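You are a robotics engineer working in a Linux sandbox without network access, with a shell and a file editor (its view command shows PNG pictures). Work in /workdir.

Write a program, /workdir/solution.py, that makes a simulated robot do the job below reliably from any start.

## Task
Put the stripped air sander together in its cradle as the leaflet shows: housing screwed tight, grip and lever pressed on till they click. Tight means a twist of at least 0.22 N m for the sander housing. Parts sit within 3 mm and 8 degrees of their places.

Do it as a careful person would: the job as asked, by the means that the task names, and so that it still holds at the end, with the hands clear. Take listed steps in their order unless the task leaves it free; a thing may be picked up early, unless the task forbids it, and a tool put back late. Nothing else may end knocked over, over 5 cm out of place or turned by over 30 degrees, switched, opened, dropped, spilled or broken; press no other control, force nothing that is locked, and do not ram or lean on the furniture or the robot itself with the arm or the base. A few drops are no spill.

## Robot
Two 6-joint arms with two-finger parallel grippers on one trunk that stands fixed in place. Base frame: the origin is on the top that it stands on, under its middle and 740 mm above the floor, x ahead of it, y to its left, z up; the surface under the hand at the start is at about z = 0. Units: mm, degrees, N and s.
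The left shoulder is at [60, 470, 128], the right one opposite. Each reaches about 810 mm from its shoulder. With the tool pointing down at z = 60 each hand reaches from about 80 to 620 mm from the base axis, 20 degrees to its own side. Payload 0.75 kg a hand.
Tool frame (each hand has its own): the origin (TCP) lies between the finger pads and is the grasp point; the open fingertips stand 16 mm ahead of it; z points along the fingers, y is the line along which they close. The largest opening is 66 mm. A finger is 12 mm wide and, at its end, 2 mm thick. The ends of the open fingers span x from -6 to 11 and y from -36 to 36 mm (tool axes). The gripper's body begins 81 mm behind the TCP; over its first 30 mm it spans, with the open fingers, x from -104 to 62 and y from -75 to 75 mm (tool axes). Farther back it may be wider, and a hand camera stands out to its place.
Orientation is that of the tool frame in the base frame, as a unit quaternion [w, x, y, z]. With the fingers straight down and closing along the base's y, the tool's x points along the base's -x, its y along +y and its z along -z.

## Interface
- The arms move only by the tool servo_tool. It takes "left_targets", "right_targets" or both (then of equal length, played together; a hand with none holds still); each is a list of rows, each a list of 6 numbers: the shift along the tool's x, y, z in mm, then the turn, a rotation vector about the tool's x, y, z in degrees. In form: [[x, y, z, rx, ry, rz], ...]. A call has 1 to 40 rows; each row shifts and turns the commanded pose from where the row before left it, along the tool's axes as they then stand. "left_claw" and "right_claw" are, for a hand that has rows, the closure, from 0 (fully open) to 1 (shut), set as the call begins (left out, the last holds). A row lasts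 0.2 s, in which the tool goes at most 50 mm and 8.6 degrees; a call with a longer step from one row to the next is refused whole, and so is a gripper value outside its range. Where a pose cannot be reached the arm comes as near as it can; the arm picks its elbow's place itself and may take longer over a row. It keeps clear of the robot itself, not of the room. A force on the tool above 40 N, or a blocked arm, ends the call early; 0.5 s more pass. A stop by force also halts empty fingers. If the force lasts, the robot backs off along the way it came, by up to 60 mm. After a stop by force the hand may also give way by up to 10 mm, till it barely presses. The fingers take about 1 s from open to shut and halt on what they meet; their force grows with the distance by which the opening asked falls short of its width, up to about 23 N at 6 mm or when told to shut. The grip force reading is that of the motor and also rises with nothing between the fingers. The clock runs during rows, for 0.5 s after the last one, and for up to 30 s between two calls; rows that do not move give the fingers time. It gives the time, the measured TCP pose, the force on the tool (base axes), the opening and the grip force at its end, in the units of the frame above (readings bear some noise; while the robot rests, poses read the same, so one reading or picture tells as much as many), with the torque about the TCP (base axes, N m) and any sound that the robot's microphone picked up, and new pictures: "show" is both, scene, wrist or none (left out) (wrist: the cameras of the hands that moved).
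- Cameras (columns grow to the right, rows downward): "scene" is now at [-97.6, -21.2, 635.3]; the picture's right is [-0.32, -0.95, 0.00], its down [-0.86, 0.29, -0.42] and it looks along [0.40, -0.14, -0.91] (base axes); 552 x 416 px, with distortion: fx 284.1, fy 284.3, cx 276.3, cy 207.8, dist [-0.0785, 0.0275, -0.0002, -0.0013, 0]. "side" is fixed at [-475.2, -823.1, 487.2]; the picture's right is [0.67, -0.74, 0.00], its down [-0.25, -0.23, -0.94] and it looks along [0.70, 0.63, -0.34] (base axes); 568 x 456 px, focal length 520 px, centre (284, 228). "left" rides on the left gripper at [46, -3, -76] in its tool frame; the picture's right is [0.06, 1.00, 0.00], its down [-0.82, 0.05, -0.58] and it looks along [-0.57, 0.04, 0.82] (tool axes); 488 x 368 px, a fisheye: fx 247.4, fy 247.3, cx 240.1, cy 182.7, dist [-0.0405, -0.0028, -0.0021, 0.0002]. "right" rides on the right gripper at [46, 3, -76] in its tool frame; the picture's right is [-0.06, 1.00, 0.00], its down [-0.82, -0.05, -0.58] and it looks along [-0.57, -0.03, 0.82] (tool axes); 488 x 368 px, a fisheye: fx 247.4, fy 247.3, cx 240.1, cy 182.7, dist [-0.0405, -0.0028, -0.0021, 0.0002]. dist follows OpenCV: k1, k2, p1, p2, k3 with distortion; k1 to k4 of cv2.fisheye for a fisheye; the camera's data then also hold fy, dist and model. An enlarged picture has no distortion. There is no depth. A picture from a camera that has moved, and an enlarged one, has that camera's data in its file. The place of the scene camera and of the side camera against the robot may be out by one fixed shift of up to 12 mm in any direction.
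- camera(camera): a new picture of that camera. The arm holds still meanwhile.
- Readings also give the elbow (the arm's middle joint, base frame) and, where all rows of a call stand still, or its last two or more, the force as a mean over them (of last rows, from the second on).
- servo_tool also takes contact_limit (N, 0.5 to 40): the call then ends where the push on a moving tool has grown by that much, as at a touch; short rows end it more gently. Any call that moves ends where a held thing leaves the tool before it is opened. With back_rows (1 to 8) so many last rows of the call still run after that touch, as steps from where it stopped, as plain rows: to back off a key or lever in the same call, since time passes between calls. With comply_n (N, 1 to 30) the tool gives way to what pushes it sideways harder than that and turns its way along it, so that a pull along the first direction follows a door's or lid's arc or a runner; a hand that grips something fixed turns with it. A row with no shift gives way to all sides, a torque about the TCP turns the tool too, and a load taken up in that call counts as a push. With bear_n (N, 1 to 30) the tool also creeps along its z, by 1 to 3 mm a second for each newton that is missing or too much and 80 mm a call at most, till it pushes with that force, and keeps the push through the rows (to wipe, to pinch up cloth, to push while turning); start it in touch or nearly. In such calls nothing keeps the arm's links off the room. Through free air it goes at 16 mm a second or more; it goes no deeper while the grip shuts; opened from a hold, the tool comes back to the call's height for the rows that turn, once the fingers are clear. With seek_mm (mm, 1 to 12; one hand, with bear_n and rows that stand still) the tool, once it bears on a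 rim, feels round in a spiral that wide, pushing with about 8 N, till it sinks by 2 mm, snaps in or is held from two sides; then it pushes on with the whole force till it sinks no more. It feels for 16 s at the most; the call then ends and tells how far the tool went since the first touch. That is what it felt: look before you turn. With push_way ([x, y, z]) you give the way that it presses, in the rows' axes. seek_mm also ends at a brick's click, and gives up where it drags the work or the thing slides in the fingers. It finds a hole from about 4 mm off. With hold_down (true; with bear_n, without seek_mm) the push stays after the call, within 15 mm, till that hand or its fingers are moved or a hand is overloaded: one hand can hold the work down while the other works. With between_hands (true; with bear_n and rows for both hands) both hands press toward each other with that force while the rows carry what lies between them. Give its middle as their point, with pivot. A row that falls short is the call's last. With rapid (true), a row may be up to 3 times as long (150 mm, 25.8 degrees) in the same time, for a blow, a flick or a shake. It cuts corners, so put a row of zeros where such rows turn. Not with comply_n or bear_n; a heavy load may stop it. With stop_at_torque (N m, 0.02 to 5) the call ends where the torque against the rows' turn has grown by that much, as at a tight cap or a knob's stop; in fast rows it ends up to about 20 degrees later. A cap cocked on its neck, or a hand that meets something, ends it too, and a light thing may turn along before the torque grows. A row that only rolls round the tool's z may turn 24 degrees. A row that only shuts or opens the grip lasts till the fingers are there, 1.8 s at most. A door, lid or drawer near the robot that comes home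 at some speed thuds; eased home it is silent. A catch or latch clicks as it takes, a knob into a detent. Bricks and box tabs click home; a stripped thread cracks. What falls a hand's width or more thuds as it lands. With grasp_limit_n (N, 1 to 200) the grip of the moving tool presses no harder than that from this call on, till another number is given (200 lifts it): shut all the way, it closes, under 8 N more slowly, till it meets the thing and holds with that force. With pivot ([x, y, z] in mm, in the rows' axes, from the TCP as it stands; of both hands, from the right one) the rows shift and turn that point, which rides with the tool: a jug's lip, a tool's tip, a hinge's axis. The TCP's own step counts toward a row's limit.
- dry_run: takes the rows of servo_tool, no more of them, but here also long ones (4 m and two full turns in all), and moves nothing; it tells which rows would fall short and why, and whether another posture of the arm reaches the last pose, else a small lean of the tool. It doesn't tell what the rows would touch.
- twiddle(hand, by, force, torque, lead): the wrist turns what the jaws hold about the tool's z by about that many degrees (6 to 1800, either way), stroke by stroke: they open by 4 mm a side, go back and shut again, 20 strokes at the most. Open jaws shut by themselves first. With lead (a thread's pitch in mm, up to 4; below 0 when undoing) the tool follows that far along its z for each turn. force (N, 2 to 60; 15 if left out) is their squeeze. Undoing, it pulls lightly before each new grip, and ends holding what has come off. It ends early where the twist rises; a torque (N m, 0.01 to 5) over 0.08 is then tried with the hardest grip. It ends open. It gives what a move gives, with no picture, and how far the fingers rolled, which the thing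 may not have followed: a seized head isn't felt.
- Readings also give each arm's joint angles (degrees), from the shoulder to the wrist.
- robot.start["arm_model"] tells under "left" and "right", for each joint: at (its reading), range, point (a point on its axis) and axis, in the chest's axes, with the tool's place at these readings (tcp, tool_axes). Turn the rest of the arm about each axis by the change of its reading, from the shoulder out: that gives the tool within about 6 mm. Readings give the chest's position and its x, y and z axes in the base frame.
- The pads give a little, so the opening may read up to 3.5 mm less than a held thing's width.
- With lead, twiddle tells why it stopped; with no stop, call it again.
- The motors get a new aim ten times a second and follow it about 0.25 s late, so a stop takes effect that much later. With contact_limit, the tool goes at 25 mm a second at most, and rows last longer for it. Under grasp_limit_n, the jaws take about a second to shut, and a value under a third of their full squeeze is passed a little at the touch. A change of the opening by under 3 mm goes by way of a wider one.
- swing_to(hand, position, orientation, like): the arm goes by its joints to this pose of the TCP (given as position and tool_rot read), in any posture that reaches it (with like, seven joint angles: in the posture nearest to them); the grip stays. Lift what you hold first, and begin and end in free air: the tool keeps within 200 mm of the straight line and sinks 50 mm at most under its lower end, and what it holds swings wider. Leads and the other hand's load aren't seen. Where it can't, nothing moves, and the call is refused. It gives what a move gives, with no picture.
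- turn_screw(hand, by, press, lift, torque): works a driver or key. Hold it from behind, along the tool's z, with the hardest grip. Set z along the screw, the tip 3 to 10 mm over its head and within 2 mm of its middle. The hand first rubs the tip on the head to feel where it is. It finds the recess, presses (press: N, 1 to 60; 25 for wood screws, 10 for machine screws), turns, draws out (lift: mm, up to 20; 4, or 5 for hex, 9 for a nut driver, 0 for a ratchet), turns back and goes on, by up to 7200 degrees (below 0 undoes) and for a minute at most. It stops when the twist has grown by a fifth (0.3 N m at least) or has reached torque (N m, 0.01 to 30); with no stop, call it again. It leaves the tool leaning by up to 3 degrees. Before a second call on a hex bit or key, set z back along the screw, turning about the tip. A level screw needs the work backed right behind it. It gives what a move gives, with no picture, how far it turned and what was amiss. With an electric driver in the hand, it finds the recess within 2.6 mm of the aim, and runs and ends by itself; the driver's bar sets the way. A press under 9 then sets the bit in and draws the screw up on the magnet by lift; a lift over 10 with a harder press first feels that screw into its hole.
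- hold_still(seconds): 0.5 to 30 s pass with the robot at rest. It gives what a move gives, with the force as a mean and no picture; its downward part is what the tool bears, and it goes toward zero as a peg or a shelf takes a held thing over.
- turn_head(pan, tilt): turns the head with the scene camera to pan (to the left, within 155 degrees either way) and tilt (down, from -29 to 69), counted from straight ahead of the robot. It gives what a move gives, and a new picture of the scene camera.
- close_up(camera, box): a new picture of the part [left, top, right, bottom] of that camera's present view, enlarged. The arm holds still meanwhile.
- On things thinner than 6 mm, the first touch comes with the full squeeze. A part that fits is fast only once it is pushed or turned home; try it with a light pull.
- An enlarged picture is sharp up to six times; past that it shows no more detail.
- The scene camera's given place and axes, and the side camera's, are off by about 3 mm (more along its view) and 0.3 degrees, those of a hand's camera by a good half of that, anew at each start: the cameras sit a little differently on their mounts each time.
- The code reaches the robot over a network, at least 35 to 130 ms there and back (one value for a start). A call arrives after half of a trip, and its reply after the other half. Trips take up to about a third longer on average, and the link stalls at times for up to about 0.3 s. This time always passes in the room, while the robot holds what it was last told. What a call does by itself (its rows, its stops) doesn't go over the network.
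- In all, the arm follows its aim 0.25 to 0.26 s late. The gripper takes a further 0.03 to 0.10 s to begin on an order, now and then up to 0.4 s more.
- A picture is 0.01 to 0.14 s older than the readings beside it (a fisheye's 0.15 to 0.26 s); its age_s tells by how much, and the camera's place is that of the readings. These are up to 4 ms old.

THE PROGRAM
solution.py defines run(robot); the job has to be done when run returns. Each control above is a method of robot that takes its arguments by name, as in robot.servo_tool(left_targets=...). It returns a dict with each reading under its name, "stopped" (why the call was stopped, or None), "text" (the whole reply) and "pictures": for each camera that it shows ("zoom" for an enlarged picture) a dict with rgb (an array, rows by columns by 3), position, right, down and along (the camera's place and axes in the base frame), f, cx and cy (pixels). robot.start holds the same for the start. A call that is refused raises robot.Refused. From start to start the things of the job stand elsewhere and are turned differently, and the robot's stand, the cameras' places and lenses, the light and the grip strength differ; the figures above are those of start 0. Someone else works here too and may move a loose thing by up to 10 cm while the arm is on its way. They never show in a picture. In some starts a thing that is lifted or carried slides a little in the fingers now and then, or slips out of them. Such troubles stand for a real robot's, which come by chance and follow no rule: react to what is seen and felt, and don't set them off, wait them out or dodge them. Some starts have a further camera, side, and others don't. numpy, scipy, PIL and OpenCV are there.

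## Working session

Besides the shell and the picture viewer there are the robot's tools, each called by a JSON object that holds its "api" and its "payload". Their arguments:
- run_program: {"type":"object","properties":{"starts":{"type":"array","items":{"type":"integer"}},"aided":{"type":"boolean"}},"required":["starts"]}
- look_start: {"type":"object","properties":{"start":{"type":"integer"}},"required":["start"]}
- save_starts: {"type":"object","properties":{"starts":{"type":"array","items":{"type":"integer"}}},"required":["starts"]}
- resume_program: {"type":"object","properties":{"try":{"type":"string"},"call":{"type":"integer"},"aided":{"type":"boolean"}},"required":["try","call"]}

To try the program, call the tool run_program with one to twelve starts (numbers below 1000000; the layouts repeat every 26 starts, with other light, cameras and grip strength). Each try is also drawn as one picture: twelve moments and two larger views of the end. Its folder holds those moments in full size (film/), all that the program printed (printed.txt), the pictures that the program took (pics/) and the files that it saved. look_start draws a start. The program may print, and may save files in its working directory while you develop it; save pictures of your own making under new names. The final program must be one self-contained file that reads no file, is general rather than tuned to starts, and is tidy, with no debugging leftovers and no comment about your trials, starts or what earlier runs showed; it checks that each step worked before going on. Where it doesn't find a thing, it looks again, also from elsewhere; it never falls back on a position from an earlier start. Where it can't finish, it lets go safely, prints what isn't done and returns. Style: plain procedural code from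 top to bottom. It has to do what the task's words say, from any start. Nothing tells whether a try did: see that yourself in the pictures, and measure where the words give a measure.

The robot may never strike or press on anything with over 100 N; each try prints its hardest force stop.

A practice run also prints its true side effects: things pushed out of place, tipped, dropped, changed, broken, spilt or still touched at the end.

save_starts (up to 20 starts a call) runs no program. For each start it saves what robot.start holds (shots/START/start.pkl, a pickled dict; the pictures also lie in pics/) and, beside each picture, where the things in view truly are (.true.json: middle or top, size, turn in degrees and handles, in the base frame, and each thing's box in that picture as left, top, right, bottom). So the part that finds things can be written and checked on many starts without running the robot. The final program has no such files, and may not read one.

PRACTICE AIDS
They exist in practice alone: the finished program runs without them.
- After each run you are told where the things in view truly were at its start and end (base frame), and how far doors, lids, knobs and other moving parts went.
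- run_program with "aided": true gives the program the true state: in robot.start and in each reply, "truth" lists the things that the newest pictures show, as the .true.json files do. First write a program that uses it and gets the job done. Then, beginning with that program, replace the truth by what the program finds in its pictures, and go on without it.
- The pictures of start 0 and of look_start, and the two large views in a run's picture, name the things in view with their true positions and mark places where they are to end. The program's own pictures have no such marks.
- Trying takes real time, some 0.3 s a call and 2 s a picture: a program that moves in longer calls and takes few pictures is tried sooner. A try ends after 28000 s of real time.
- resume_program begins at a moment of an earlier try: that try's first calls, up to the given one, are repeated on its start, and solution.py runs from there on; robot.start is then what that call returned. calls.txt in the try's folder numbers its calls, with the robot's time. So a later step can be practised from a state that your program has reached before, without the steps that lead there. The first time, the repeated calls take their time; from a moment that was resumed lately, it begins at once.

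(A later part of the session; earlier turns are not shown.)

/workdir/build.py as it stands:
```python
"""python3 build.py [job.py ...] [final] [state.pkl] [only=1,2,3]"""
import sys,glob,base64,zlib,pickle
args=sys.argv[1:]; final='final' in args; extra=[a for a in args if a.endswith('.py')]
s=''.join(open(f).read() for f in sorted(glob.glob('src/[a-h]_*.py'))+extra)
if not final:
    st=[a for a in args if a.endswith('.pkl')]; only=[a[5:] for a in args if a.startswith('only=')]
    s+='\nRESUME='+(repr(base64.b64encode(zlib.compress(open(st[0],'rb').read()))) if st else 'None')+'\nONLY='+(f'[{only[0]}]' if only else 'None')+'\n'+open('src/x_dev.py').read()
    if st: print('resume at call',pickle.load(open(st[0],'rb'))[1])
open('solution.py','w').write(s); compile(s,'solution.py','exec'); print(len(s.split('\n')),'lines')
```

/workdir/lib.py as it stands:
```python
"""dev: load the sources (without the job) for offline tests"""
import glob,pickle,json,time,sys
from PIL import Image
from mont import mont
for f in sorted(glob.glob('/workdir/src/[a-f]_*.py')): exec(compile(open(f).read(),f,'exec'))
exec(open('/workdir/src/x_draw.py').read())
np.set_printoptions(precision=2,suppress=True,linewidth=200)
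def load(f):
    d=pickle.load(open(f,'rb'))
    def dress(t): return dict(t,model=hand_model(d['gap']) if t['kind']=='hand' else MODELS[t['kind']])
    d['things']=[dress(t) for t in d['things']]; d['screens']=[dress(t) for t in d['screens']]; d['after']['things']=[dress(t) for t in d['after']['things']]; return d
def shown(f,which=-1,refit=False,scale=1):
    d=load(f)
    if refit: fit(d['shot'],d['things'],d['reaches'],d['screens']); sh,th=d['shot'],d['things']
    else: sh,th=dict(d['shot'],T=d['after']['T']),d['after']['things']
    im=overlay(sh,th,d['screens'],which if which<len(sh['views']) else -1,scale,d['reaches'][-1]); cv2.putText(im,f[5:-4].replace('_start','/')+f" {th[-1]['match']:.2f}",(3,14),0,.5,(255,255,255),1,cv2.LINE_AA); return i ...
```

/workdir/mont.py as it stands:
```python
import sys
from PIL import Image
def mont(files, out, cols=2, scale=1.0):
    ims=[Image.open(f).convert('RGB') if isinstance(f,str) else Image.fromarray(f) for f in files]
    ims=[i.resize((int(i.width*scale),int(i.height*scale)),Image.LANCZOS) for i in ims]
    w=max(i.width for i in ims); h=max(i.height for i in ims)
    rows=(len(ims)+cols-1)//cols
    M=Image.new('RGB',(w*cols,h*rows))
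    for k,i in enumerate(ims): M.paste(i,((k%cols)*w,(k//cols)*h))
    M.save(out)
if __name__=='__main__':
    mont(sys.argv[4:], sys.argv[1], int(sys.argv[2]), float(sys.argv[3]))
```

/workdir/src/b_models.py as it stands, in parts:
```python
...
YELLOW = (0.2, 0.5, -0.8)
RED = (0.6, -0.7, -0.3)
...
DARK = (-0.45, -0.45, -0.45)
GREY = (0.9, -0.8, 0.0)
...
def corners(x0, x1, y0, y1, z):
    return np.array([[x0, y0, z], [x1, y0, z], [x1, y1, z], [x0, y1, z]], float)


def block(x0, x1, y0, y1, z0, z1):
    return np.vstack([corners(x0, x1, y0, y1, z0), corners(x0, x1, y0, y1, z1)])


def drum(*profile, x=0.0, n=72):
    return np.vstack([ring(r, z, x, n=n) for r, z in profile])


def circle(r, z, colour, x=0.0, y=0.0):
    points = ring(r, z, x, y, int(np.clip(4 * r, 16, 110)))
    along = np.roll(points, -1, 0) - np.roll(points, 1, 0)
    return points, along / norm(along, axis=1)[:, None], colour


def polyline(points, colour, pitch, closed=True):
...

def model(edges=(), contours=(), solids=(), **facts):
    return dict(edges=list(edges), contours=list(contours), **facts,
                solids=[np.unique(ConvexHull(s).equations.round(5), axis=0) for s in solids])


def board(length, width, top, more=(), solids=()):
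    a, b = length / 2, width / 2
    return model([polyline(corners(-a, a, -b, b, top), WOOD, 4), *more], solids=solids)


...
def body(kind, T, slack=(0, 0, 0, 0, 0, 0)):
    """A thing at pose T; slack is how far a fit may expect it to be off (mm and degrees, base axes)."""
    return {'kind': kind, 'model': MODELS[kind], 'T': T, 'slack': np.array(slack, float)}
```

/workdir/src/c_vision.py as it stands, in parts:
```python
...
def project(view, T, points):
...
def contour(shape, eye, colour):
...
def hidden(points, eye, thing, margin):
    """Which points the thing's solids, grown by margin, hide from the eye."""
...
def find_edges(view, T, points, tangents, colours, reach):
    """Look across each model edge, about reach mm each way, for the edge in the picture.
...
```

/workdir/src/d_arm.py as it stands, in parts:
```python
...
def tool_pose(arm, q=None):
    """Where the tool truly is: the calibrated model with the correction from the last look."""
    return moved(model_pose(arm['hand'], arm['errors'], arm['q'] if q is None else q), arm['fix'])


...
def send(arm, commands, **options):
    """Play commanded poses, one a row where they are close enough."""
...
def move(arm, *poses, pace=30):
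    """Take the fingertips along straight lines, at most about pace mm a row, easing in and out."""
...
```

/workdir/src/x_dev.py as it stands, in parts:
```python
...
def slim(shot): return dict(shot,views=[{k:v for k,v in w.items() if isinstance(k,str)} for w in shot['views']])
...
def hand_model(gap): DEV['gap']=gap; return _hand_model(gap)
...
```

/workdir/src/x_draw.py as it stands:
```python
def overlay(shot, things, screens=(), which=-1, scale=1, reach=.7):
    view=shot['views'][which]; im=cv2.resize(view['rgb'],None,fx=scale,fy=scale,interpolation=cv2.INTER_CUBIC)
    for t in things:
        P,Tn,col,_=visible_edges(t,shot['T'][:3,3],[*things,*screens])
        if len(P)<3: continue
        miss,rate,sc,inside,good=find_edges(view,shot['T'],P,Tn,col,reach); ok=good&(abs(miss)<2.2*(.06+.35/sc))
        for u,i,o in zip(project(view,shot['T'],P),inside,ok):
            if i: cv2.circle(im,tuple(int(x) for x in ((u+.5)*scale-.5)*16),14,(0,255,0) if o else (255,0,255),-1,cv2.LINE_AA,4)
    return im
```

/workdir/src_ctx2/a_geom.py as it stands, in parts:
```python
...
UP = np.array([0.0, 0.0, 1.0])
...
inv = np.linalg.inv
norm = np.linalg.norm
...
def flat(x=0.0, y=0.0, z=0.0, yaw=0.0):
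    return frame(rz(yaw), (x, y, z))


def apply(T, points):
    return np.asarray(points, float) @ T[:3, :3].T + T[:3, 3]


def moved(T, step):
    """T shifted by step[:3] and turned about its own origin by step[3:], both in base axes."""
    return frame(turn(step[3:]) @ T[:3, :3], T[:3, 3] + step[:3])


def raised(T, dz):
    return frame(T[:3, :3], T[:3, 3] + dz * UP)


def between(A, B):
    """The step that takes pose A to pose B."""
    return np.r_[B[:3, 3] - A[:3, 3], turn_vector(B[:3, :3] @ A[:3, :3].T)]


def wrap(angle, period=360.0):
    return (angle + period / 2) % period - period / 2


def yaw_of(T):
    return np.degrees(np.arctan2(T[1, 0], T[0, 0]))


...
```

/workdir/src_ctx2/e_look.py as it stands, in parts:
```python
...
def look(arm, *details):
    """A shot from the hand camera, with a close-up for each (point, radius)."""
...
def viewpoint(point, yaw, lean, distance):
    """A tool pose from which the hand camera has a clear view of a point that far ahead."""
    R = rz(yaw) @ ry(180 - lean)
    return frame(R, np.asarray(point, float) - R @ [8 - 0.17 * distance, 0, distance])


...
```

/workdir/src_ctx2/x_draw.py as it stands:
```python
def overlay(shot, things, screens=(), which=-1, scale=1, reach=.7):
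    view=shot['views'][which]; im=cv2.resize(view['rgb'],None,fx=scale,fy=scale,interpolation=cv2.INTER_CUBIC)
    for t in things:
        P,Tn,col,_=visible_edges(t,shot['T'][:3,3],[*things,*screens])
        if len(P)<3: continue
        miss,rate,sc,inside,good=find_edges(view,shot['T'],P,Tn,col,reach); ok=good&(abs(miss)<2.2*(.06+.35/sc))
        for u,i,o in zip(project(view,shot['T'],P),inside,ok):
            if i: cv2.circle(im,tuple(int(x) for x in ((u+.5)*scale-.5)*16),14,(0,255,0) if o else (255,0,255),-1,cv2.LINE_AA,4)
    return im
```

View /workdir/tmp/a.png

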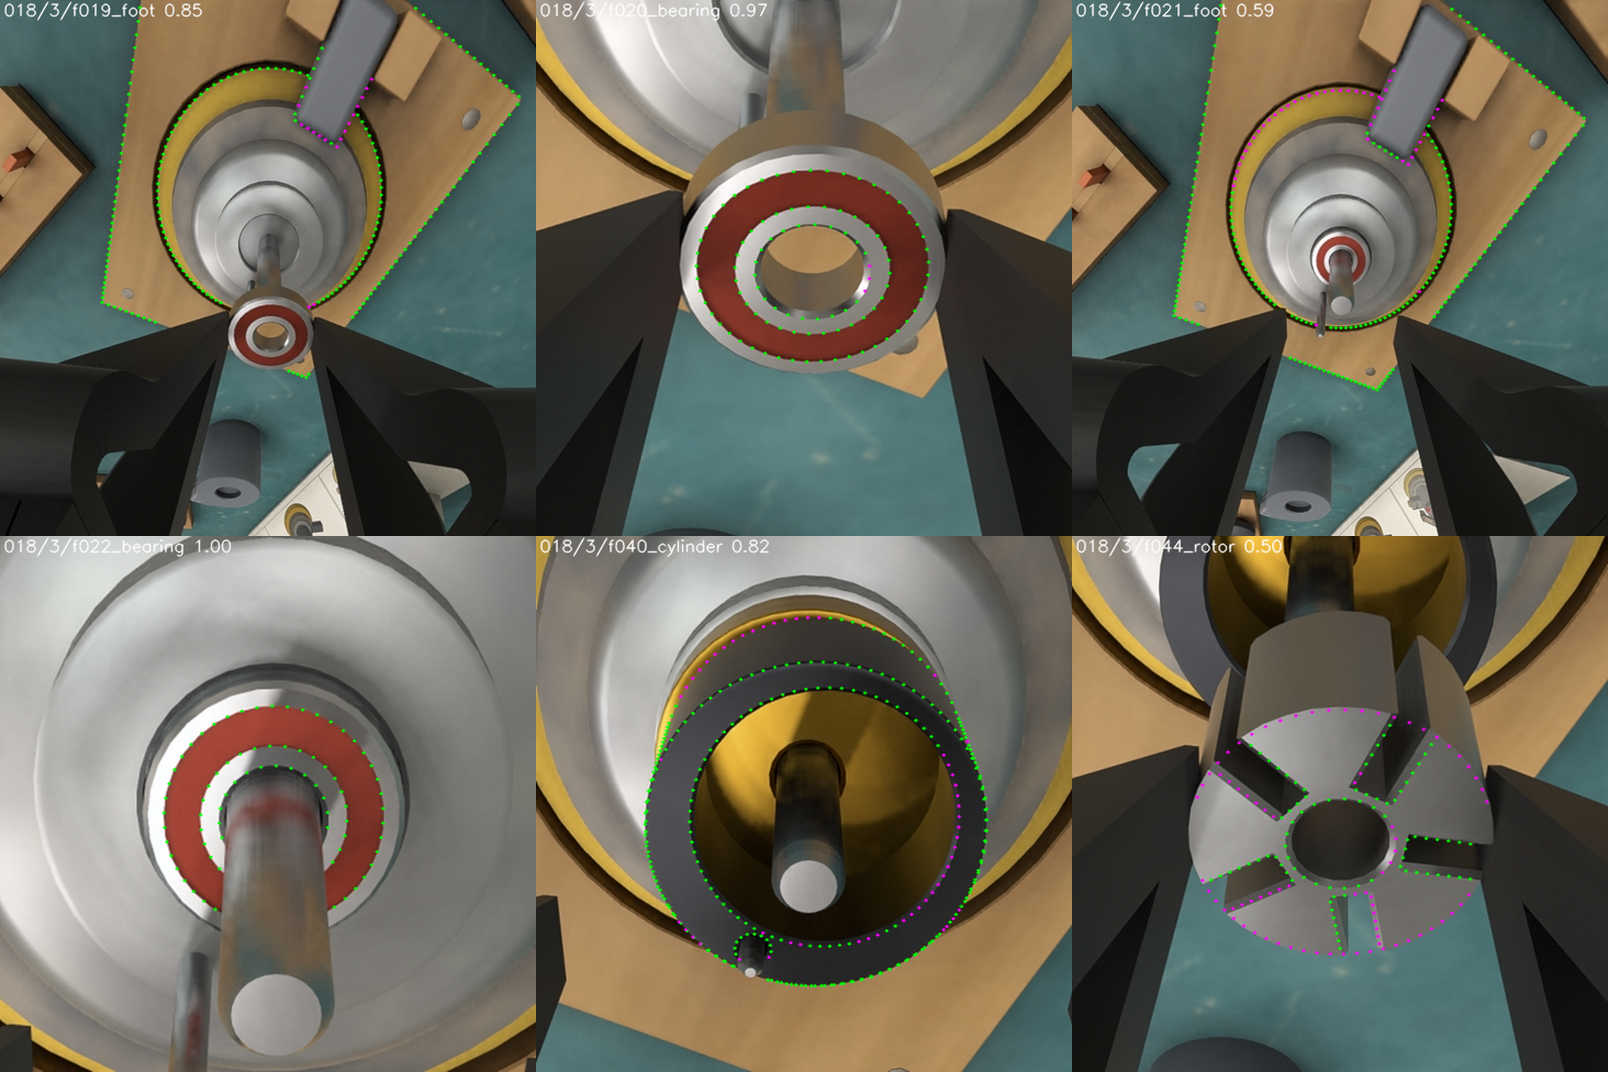

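```bash
cd /workdir && cat > dims.py <<'E'
"""dev: refine model dimensions. shots: list of dict(shot, things, screens); things sharing the same dict share a pose"""
from lib import *
def pts(m,T,eye):
    le=apply(inv(T),eye); E=m['edges']+[contour(s,le,c) for s,c in m['contours']]
    num=np.repeat(np.arange(len(E)),[len(e[0]) for e in E])
    return apply(T,np.vstack([e[0] for e in E])),np.vstack([e[1] for e in E])@T[:3,:3].T,np.array([e[2] or (0,0,0) for e in E],float)[num],num
def refine(S,mk,par,free,reaches,verbose=True):
    movers=[]
    for d in S:
        for m in [d['shot'],*d['things']]:
            if not any(m is x for x in movers): movers.append(m)
    idx={id(m):len(free)+6*k for k,m in enumerate(movers)}; pri=[m['T'] for m in movers]
    slack=np.r_[[5.]*len(free),np.concatenate([m['slack'] for m in movers])]
    for reach in reaches:
        M=mk(par); Md=[mk(dict(par,**{k:par[k]+1e-4})) for k in free]; R=[];Y=[];N=[];stat={}
        for m in movers:
            if m.get('kind') in M: m['model']=M[m['kind']]
        for d in S:
            sh=d['shot']; eye=sh['T'][:3,3]
            for t in d['things']:
                P,Tn,col,num=pts(t['model'],t['T'],eye); seen=~hidden(P,eye,t,-.6)
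                for o in [*d['things'],*d['screens']]:
                    if o is not t: seen&=~hidden(P,eye,o,-.3 if norm(o['T'][:2,3]-t['T'][:2,3])<3 and o['kind']!='hand' else 1.)
                if seen.sum()<3: continue
                F=[find_edges(v,sh['T'],P[seen],Tn[seen],col[seen],reach) for v in sh['views']]
                b=np.argmax([f[2]*f[3] for f in F],0),np.arange(seen.sum()); miss,rate,sc,ins,good=(np.stack(c)[b] for c in zip(*F))
                J=np.zeros((seen.sum(),len(slack)))
                if t['kind'] in M:
                    for i,m2 in enumerate(Md):
                        Q=pts(m2[t['kind']],t['T'],eye)[0]
                        if Q.shape==P.shape and abs(Q-P).max()<.01: J[:,i]=(((Q-P)/1e-4)[seen]*rate).sum(1)
                i=idx[id(sh)]; J[:,i:i+6]=-np.c_[rate,np.radians(np.cross(P[seen]-eye,rate))]
                i=idx[id(t)]; J[:,i:i+6]=np.c_[rate,np.radians(np.cross(P[seen]-t['T'][:3,3],rate))]
                noise=.06+.35/sc; R.append(J[good]);Y.append(miss[good]);N.append(noise[good]); ok=good&(abs(miss)<2.2*noise); t['match']=ok.sum()/max(1,ins.sum())
                for e in set(num[seen]):
                    k=(num[seen]==e)&ins; s=stat.setdefault((t['kind'],int(e)),[0,0,[]]); s[0]+=ok[k].sum(); s[1]+=k.sum(); s[2]+=list(miss[k&good])
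        J=np.vstack(R)*slack; y=np.concatenate(Y); noise=np.concatenate(N)
        so=np.r_[[0]*len(free),np.concatenate([between(p,m['T']) for p,m in zip(pri,movers)])]/np.maximum(slack,1e-3)*(slack>0); x=np.zeros(len(slack))
        for w in np.geomspace(1,.25,8):
            sp=np.maximum(w*reach,1.5*noise); W=(1+((y-J@x)/sp)**2)**-2/(2*sp)**2; H=(J.T*W)@J+np.eye(len(slack)); x=np.linalg.solve(H,(J.T*W)@y-so)
        x*=slack; par=dict(par,**{k:par[k]+x[i] for i,k in enumerate(free)})
        for m in movers: m['T']=moved(m['T'],x[idx[id(m)]:][:6])
    if verbose:
        sd=np.sqrt(np.diag(np.linalg.inv(H)))*slack
        print(' '.join(f'{k}={par[k]:.2f}±{sd[i]:.2f}' for i,k in enumerate(free)))
        print(' | '.join(f'{k[0]}{k[1]} {s[0]/max(s[1],1):.2f} {np.median(s[2]) if s[2] else 0:+.2f}' for k,s in sorted(stat.items())))
    return par
def after(f):
    d=load(f); return dict(shot=dict(d['shot'],T=d['after']['T']),things=d['after']['things'],screens=d['screens'])
def ortho(shot,F,x0,x1,y0,y1,z,ppm=8,grid=5,which=-1):
    X,Y=np.meshgrid(np.arange(x0,x1,1/ppm),np.arange(y1,y0,-1/ppm)); v=shot['views'][which]
    u=project(v,shot['T'],apply(F,np.dstack([X,Y,0*X+z]))).astype(np.float32); im=cv2.remap(v['rgb'],u,None,cv2.INTER_CUBIC)
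    for x in np.arange(np.ceil(x0/grid),x1/grid)*grid:
        for y in np.arange(np.ceil(y0/grid),y1/grid)*grid:
            cv2.drawMarker(im,(int(round((x-x0)*ppm)),int(round((y1-y)*ppm))),(255,0,255) if x and y else (0,255,255),0,3)
    return im
E
cat > src/t_sur.py <<'E'
def shoot(bench):
    arm=bench['right']; P=arm['places']; OUT={}
    def views(tag,board,point,radius,L):
        for k,(yaw,lean,dist) in enumerate(L):
            T=viewpoint(point,yaw,lean,dist); move(arm,raised(tool_pose(arm),40),raised(T,40),T); send(arm,[arm['told']]*2)
            shot=look(arm,(point,110),(point,radius)); OUT[f'{tag}{k}']=dict(shot=slim(shot),gap=arm['gap'],board=P.get(board))
    R=P['rest']; a=wrap(yaw_of(R)+90,180)-90; R=flat(*R[:2,3],0,a); P['rest']=R
    views('L','rest',apply(R,[0,-38,40]),55,[(a+180,0,90),(a+180,40,110),(a+90,5,100),(a+90,45,110),(a+270,0,100),(a,-45,120)])
    views('G','rest',apply(R,[0,30,25]),40,[(a+180,0,80),(a+180,42,100),(a+270,30,100)])
    H=flat(336,-309,0,-68)@flat(-28); P['housing']=H
    views('H','housing',apply(H,[25,0,45]),65,[(112,0,90),(112,35,100),(22,0,100),(22,35,110),(-68,0,100),(-68,25,110),(200,0,100)])
    V=P['holder']; a=wrap(yaw_of(V)-90,180)+90; V=flat(*V[:2,3],0,a); P['holder']=V
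    views('V','holder',apply(V,[0,0,25]),20,[(a,0,45),(a+90,10,50),(a-90,10,50),(a,10,110),(a-90,25,110),(a+90,0,110)])
    pickle.dump(OUT,open('log.pkl','wb'))
STEPS=[('x',shoot)]
E
python3 build.py src/t_sur.py runs/018_start0/state_0.pkl
```

```text
resume at call 35
1012 lines
```

{"api": "resume_program", "payload": {"try": "runs/018_start0", "call": 35}}

```text
start 0: the program ran to its end; ended at 242 s after 117 calls; force stops 0; side effects: none; picture: runs/019_start0/film.png
truly, at the start (base frame, mm): ball bearing middle [185.0, 88.0, 22.0], turned -105.0 degrees; ball bearing middle [205.0, 165.0, 22.0], turned -105.0 degrees; bronze end plate middle [226.0, 242.0, 23.0], turned -75.0 degrees; motor cylinder middle [283.0, 145.0, 29.0], turned -80.0 degrees; slotted rotor middle [262.0, 67.0, 29.0], turned -95.0 degrees; bronze end plate middle [303.0, 222.0, 23.0], turned -145.0 degrees; rotor vane middle [94.0, -171.0, 21.0], turned -122.0 degrees; sander housing middle [336.0, -309.0, 32.0], turned -68.0 degrees; palm grip middle [340.0, -458.0, 24.0], turned -84.0 degrees; paddle lever middle [272.0, -464.0, 36.0], turned -84.0 degrees; lever rest middle [310.0, -461.0, 28.0], turned -84.0 degrees; leaflet middle [550.0, -410.0, 133.0], turned -100.0 degrees; sander foot middle [220.0, -87.0, 47.0], turned -90.0 degrees; vane holder middle [60.0, -225.0, 9.0], turned -122.0 degrees
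truly, at the end (base frame, mm): ball bearing middle [185.0, 88.0, 22.0], turned -105.0 degrees; ball bearing middle [205.0, 165.0, 22.0], turned -105.0 degrees; bronze end plate middle [226.0, 242.0, 23.0], turned -75.0 degrees; motor cylinder middle [283.0, 145.0, 29.0], turned -80.0 degrees; slotted rotor middle [262.0, 67.0, 29.0], turned -95.0 degrees; bronze end plate middle [303.0, 222.0, 23.0], turned -145.0 degrees; rotor vane middle [94.0, -171.0, 21.0], turned -122.0 degrees; rotor vane middle [77.0, -198.0, 21.0], turned -122.0 degrees; rotor vane middle [60.0, -225.0, 21.0], turned -122.0 degrees; rotor vane middle [43.0, -252.0, 21.0], turned -122.0 degrees; rotor vane middle [26.0, -279.0, 21.0], turned -122.0 degrees; sander housing middle [336.0, -309.0, 32.0], turned -68.0 degrees; palm grip middle [340.0, -458.0, 24.0], turned -84.0 degrees; paddle lever middle [272.0, -464.0, 36.0], turned -84.0 degrees; vane holder middle [60.0, -225.0, 9.0], turned -122.0 degrees; motor parts board middle [244.0, 155.0, 9.0], turned -105.0 degrees
== step 0 at call 35 t 0
   <servo_tool c51> | right hand out of reach, approached as far as the arm can: row 27 (row 27: the arm would meet the robot's body; short by 15.0 mm and 0.0 degrees)
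real time 241 calls 152
```

```bash
cd /workdir && tail -2 runs/019_start0/calls.txt && python3 - <<'E'
from lib import *
O=pickle.load(open('runs/019_start0/log.pkl','rb'))
mont([O[k]['shot']['views'][2]['rgb'] for k in O if k[0] in 'LG'],'tmp/a.png',3,1)
mont([O[k]['shot']['views'][2]['rgb'] for k in O if k[0] in 'HV'][:12],'tmp/b.png',4,.8)
E
```

```text
151 241.8 s close_up
152 241.9 s close_up
```

View /workdir/tmp/a.png

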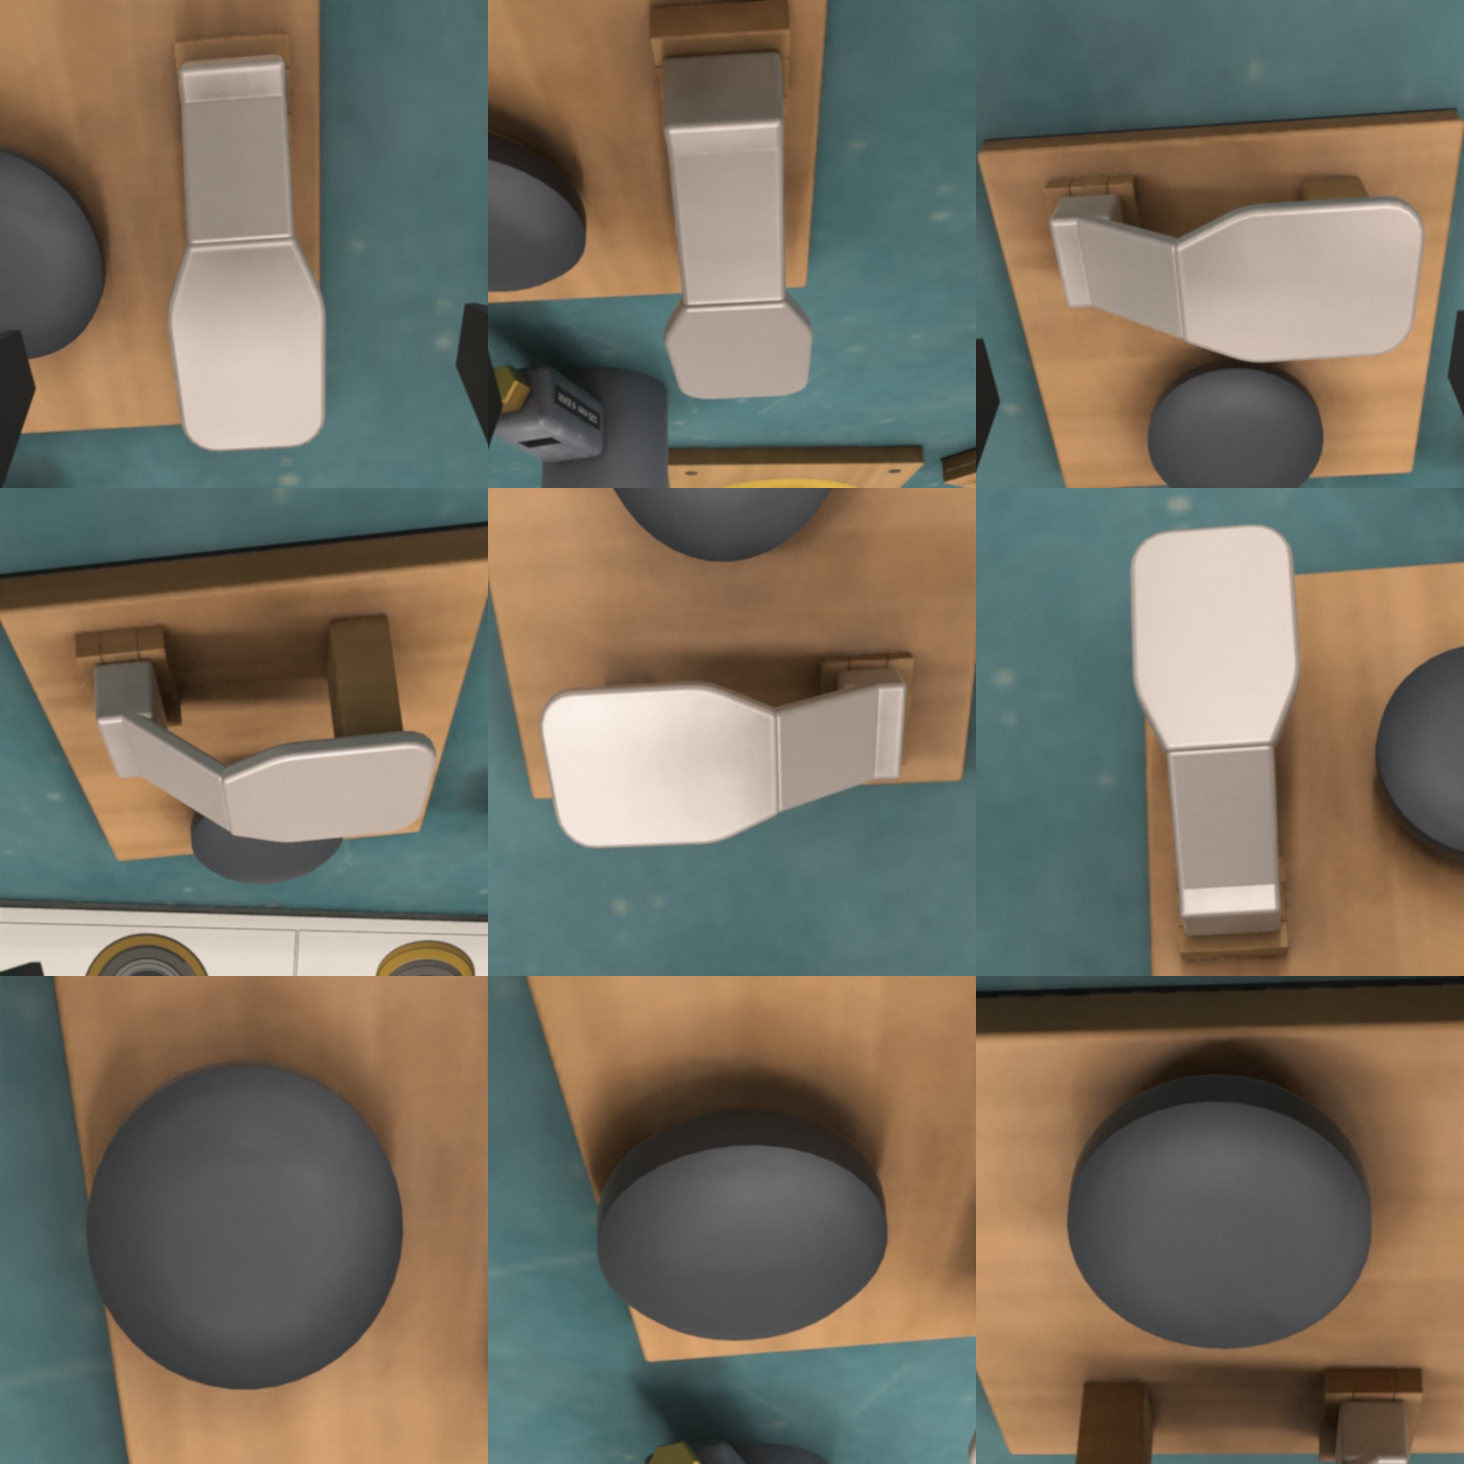

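View /workdir/tmp/b.png

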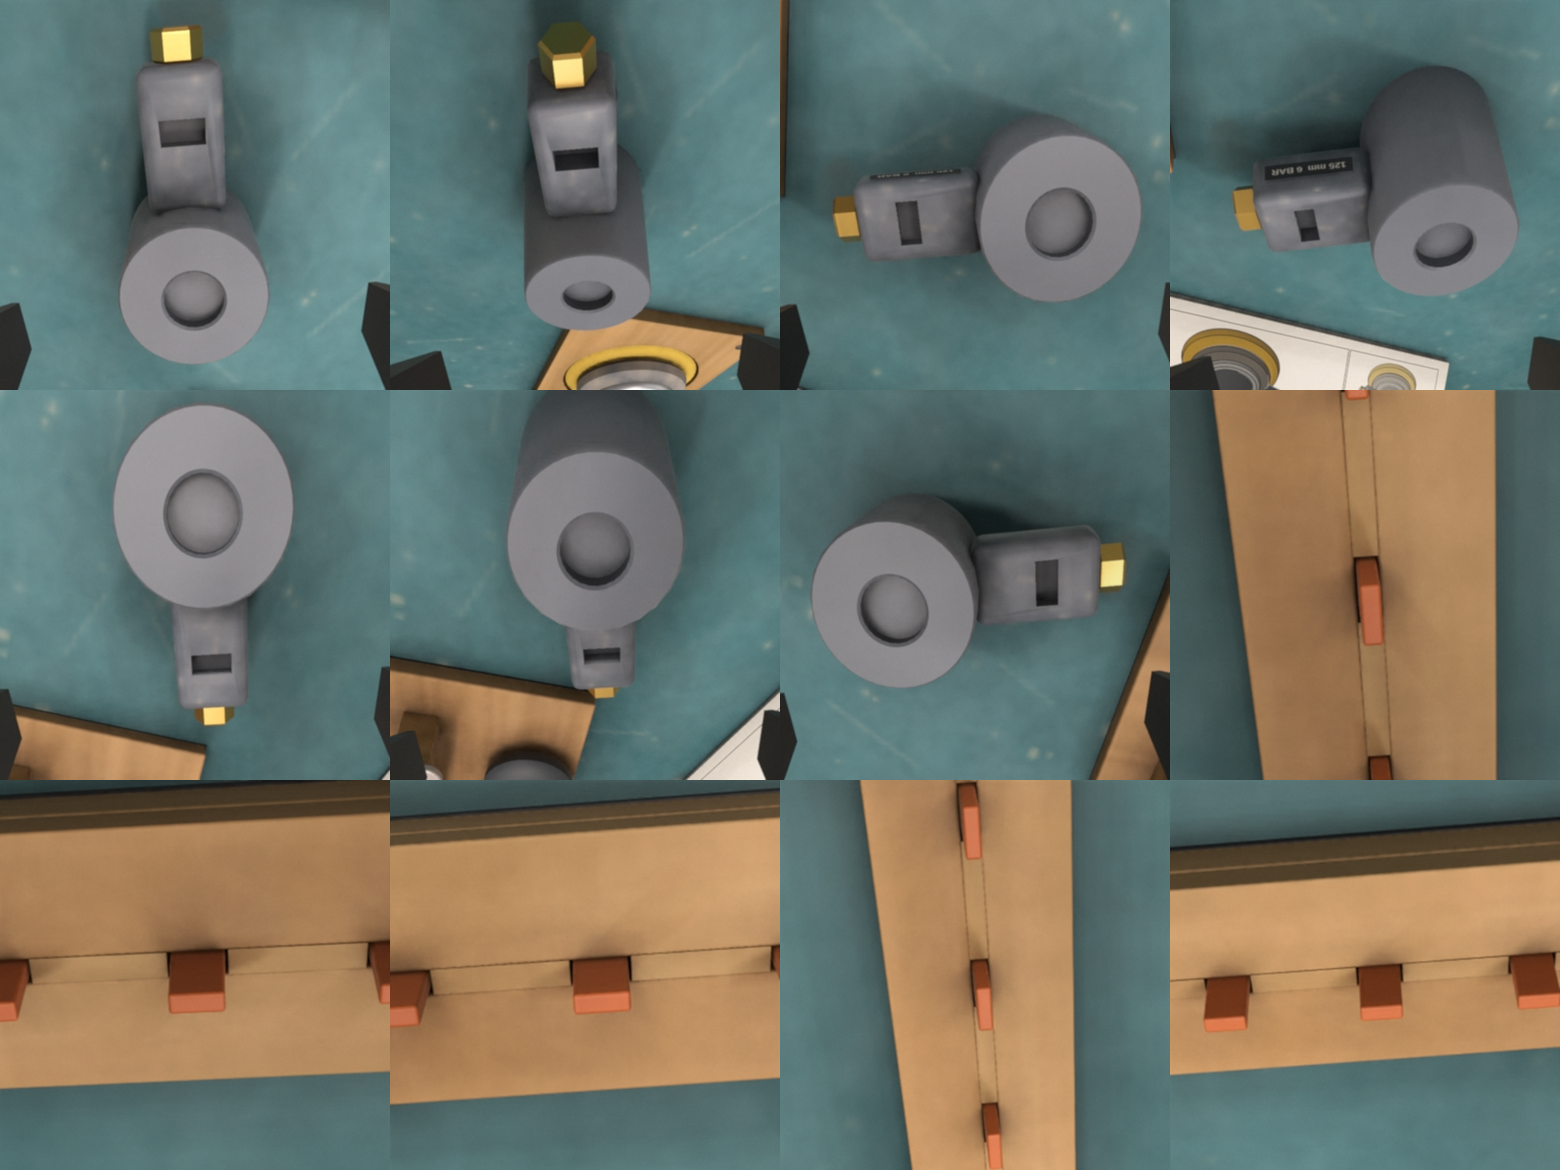

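```bash
cd /workdir && cat > t17.py <<'E'
from dims import *
O=pickle.load(open('runs/019_start0/log.pkl','rb'))
R=O['L0']['board']; rest=body('rest',R,(3,3,0,0,0,1))
S={k:dict(shot=o['shot'],things=[rest],screens=[dict(kind='hand',model=hand_model(o['gap']),T=o['shot']['T']@inv(pickle.load(open('runs/018_start0/state_0.pkl','rb'))[2]['right']['mount']))]) for k,o in O.items()}
for d in S.values(): d['shot']['slack']=np.array([.8,.8,.8,.2,.2,.2])
SL=[S[k] for k in S if k[0] in 'LG']
print(refine(SL,lambda p:{'rest':board(p['a'],p['b'],p['h'])},dict(a=130,b=120,h=11.4),['a','b','h'],(3,2,1,.7,.7)))
R=rest['T']; print(R[:3,3],yaw_of(R))
hol=body('holder',O['V0']['board'],(3,3,0,0,0,1)); SV=[dict(S[k],things=[hol]) for k in S if k[0]=='V']
print(refine(SV,lambda p:{'holder':board(p['a'],p['b'],p['h'])},dict(a=160,b=40,h=16.5),['a','b','h'],(3,2,1,.7,.7))); print(hol['T'][:3,3],yaw_of(hol['T']))
pickle.dump((S,R,hol['T'],O['H0']['board']),open('tmp/S.pkl','wb'))
L=R@flat(0,-38); H=O['H0']['board']
mont([ortho(S['L4']['shot'],L,-50,50,-25,25,60),ortho(S['L2']['shot'],L,-50,50,-25,25,60),ortho(S['L4']['shot'],L,-50,50,-25,25,38),ortho(S['L2']['shot'],L,-50,50,-25,25,38),
 ortho(S['H2']['shot'],H,-10,90,-25,25,46),ortho(S['H6']['shot'],H,-10,90,-25,25,46)],'tmp/a.png',2,1)
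E
python3 t17.py
```

```text
a=129.73±0.40 b=119.80±0.36 h=10.78±0.67
rest0 0.70 -0.00
{'a': np.float64(129.72909405095965), 'b': np.float64(119.80278156956278), 'h': np.float64(10.775024900675216)}
[ 313.61 -456.04    0.  ] -83.79653791402218
a=160.97±0.80 b=40.15±0.20 h=15.54±1.13
holder0 1.00 +0.00
{'a': np.float64(160.97075239440554), 'b': np.float64(40.15261027968674), 'h': np.float64(15.536200603128846)}
[  61.02 -224.12    0.  ] 57.8154409772488
```

View /workdir/tmp/a.png

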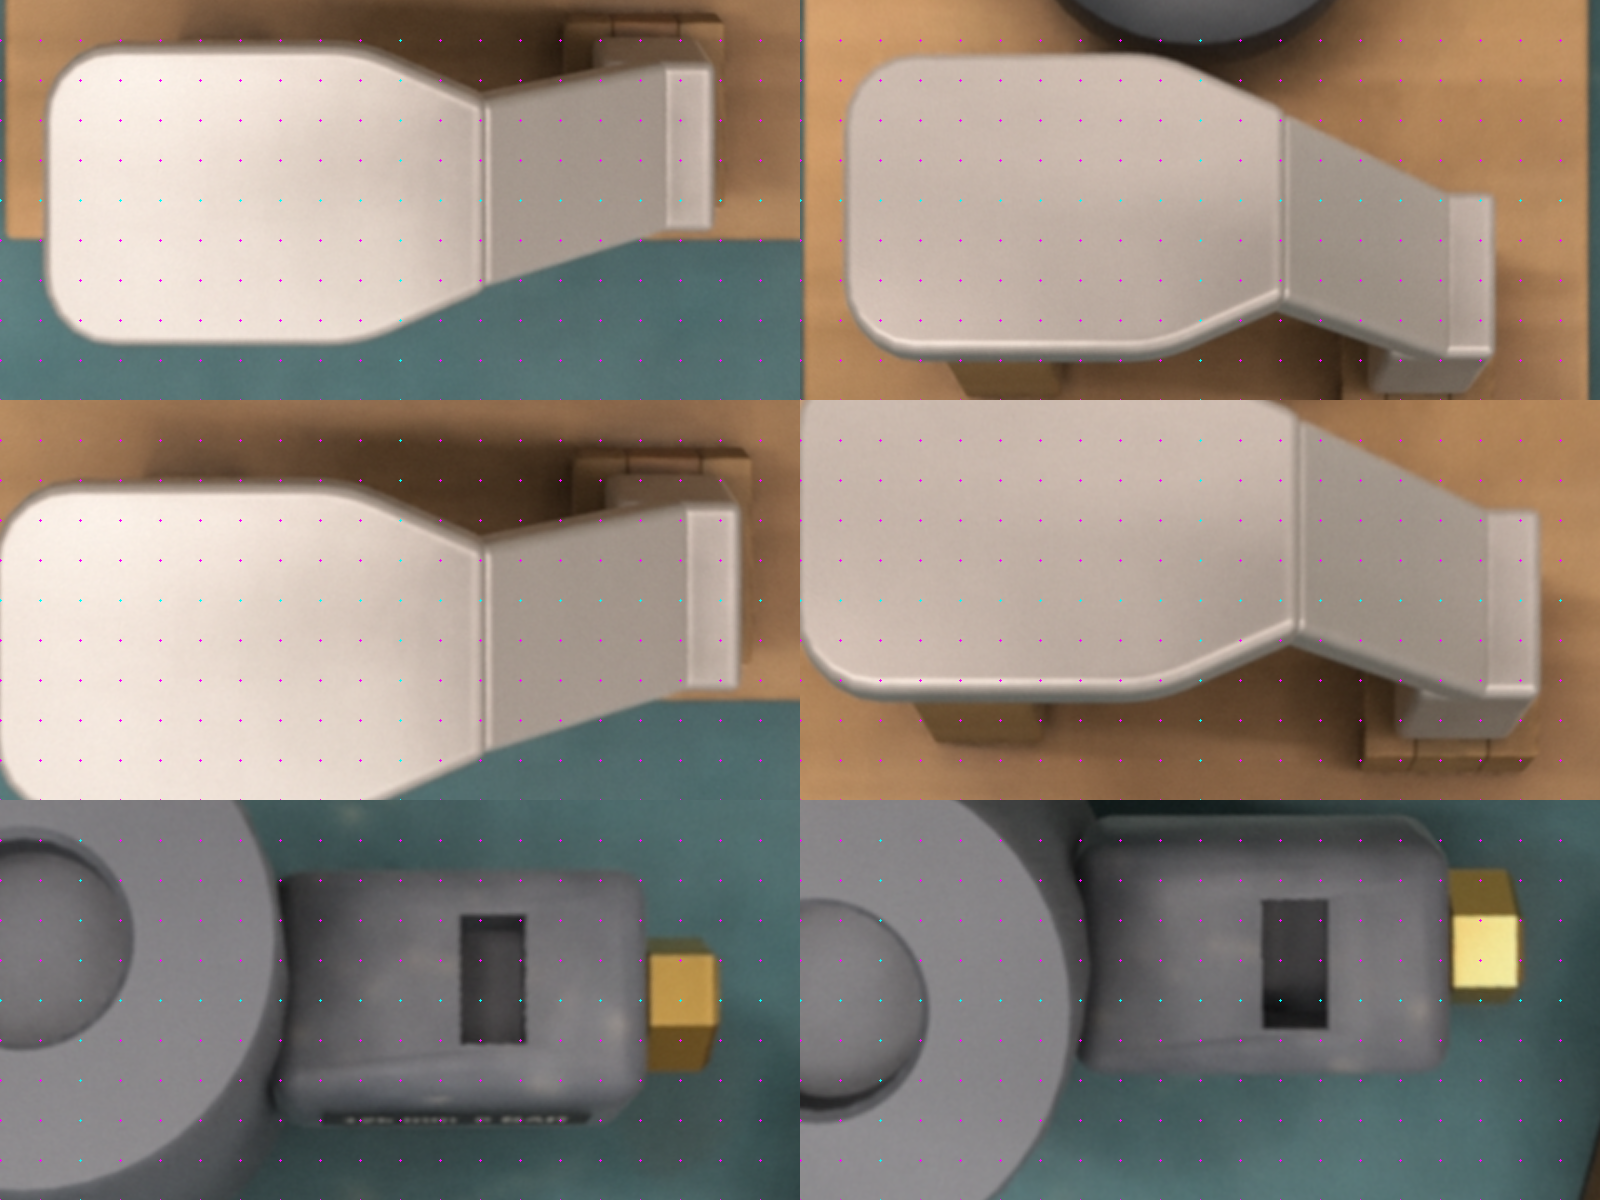

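```bash
cd /workdir && cat > t18.py <<'E'
from dims import *
S,R,V,H=pickle.load(open('tmp/S.pkl','rb'))
SILVER=(0.1,0.3,0.7)
def lever(p):
    z,w,a,b,c,r=p['z'],p['w'],p['a'],p['b'],p['c'],p['r']
    half=[[p['e'],p['h'],p['zb']],[p['d'],p['h'],p['zb']],[c,p['h'],z],[b,w,z],*[[a+r+r*np.cos(t),w-r+r*np.sin(t),z] for t in np.radians([90,112,135,157,180])]]
    half=np.array(half); m=half*[1,-1,1]
    E=[polyline(half[2:],SILVER,2,False),polyline([half[-1],m[-1]],SILVER,2,False),polyline(m[:1:-1],SILVER,2,False),polyline(half[:3],SILVER,2,False),polyline(m[2::-1],SILVER,2,False),polyline([m[0],half[0]],SILVER,2,False)]
    return {'lever':model(E,solids=[np.vstack([half[2:],m[2:],half[2:]-2*UP,m[2:]-2*UP])])}
lv=dict(kind='lever',T=R@flat(0,-38),slack=np.array([0,2,0,0,0,2.])); rest=body('rest',R,(1,1,0,0,0,.3))
SL=[dict(S[k],things=[rest,lv]) for k in S if k[0]=='L' and k!='L3']
par=refine(SL,lever,dict(z=59.5,w=19,a=-44,b=-4,c=10.5,r=8,h=12,zb=37,d=36,e=43),['z','w','a','b','c','r','h','zb','d','e'],(2,1.5,1,.7,.7,.5)); print(between(R@flat(0,-38),lv['T']))
ims=[overlay(d['shot'],d['things'][1:],d['screens']) for d in SL[:3]]
def grip(p):
    prof=[(p['r0'],p['z0']),(p['r'],p['zc'])]+[(p['r']*t,p['zc']+(33-p['zc'])*(1-t**2)**p['k']) for t in(.95,.85,.7,.5,.25)]
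    D=drum(*prof); return {'grip':model([circle(p['r'],p['zc'],None)],[(D,DARK)],[D])}
g=dict(kind='grip',T=R@flat(0,30),slack=np.array([2,2,0,0,0,0.])); SG=[dict(S[k],things=[rest,g]) for k in S if k[0]=='G']
par=refine(SG,grip,dict(r0=29,z0=18,r=29,zc=26,k=.8),['r0','z0','r','zc','k'],(3,2,1.5,1,.7,.7,.5)); print(between(R@flat(0,30),g['T']))
ims+=[overlay(d['shot'],d['things'][1:],d['screens']) for d in SG[1:]]
def housing(p):
    D=drum((p['R'],p['z0']),(p['R'],63.5)); a=np.radians(np.arange(0,360,60))
    nut=np.array([[x,p['rn']*np.cos(t),p['zn']+p['rn']*np.sin(t)] for x in(p['n0'],p['n1']) for t in a])
    return {'housing':model([circle(p['r'],64,None),circle(p['rs'],64,DARK),polyline(corners(p['x']-p['a'],p['x']+p['a'],-p['b'],p['b'],p['zi']),DARK,1.2)],[(D,GREY),(nut,YELLOW)],[D,block(28,76,-14,14,p['zi']-26,p['zi'])])}
h=dict(kind='housing',T=moved(H,np.array([3,3,0,0,0,0.])),slack=np.array([5,5,0,0,0,2.])); SH=[dict(S[k],things=[h]) for k in S if k[0]=='H']
par=dict(R=30,z0=.5,r=29.7,rs=13,x=52,a=4.15,b=8.1,zi=46,rn=9,zn=33,n0=75,n1=85)
refine(SH,housing,par,[],(5,4,3,2),False); par=refine(SH,housing,par,list(par),(3,2,1.5,1,.7,.7,.5)); print(between(H,h['T']))
for d in SH: print(between(O['H0']['shot']['T'],d['shot']['T'])) if 0 else 0
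ims+=[overlay(d['shot'],d['things'],d['screens']) for d in SH[1:5]]
def vane(p):
    B=np.vstack([corners(-p['a']+u,p['a']-u,-p['b']+v,p['b']-v,z) for u,v,z in((0,.4,7),(.4,0,7),(0,.4,p['h']-.4),(.4,0,p['h']-.4),(.4,.4,p['h']))])
    return {'vane':model([polyline(corners(-p['a']+.2,p['a']-.2,-p['b']+.2,p['b']-.2,p['h']-.2),None,.8)],[(B,RED)],[B])}
vs=[dict(kind='vane',T=V@flat(x,0,10),slack=np.array([1,1,0,2,2,3.])) for x in(-32,0,32)]; hol=body('holder',V,(1,1,0,0,0,.3)); SV=[dict(S[k],things=[hol,*vs]) for k in S if k[0]=='V']
par=refine(SV,vane,dict(a=4.5,b=1.5,h=21),['a','b','h'],(2,1,.7,.5,.4,.4)); print([between(V@flat(x,0,10),v['T']) for x,v in zip((-32,0,32),vs)])
ims+=[overlay(d['shot'],d['things'][1:],d['screens']) for d in SV[:3]]
mont(ims,'tmp/a.png',4,.8)
E
python3 t18.py
```

```text
z=60.16±0.18 w=18.25±0.05 a=-43.71±1.39 b=-3.02±1.43 c=9.19±1.41 r=8.40±0.31 h=11.85±0.04 zb=37.76±0.21 d=35.71±1.46 e=42.86±1.39
lever0 0.82 +0.01 | lever1 1.00 +0.00 | lever2 0.76 +0.01 | lever3 0.82 +0.01 | lever4 0.78 -0.06 | lever5 0.57 -0.01 | rest0 0.86 -0.02
[0.   0.65 0.   0.   0.   0.33]
r0=28.45±0.13 z0=17.71±0.47 r=28.97±0.04 zc=28.07±0.12 k=0.52±0.03
grip0 0.91 -0.00 | grip1 0.71 +0.01 | rest0 0.80 -0.01
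[0.12 0.65 0.   0.   0.   0.  ]
R=29.85±0.05 z0=-0.57±0.29 r=29.12±0.05 rs=12.96±0.04 x=56.11±0.10 a=4.16±0.04 b=8.18±0.06 zi=44.13±0.15 rn=8.95±0.05 zn=30.27±0.22 n0=75.00±5.00 n1=85.76±0.14
housing0 0.98 +0.00 | housing1 0.93 -0.00 | housing2 0.93 -0.01 | housing3 0.75 -0.01 | housing4 0.91 +0.01
[1.76 5.8  0.   0.   0.   0.25]
a=4.26±0.02 b=1.60±0.02 h=21.07±0.09
holder0 1.00 +0.01 | vane0 0.95 +0.03 | vane1 0.80 +0.00
[array([-0.4 ,  0.05,  0.  ,  0.54,  1.19,  0.05]), array([-0.2 ,  0.34,  0.  ,  1.46,  0.59, -0.08]), array([-0.27,  0.19,  0.  ,  1.04,  0.76,  0.13])]
```

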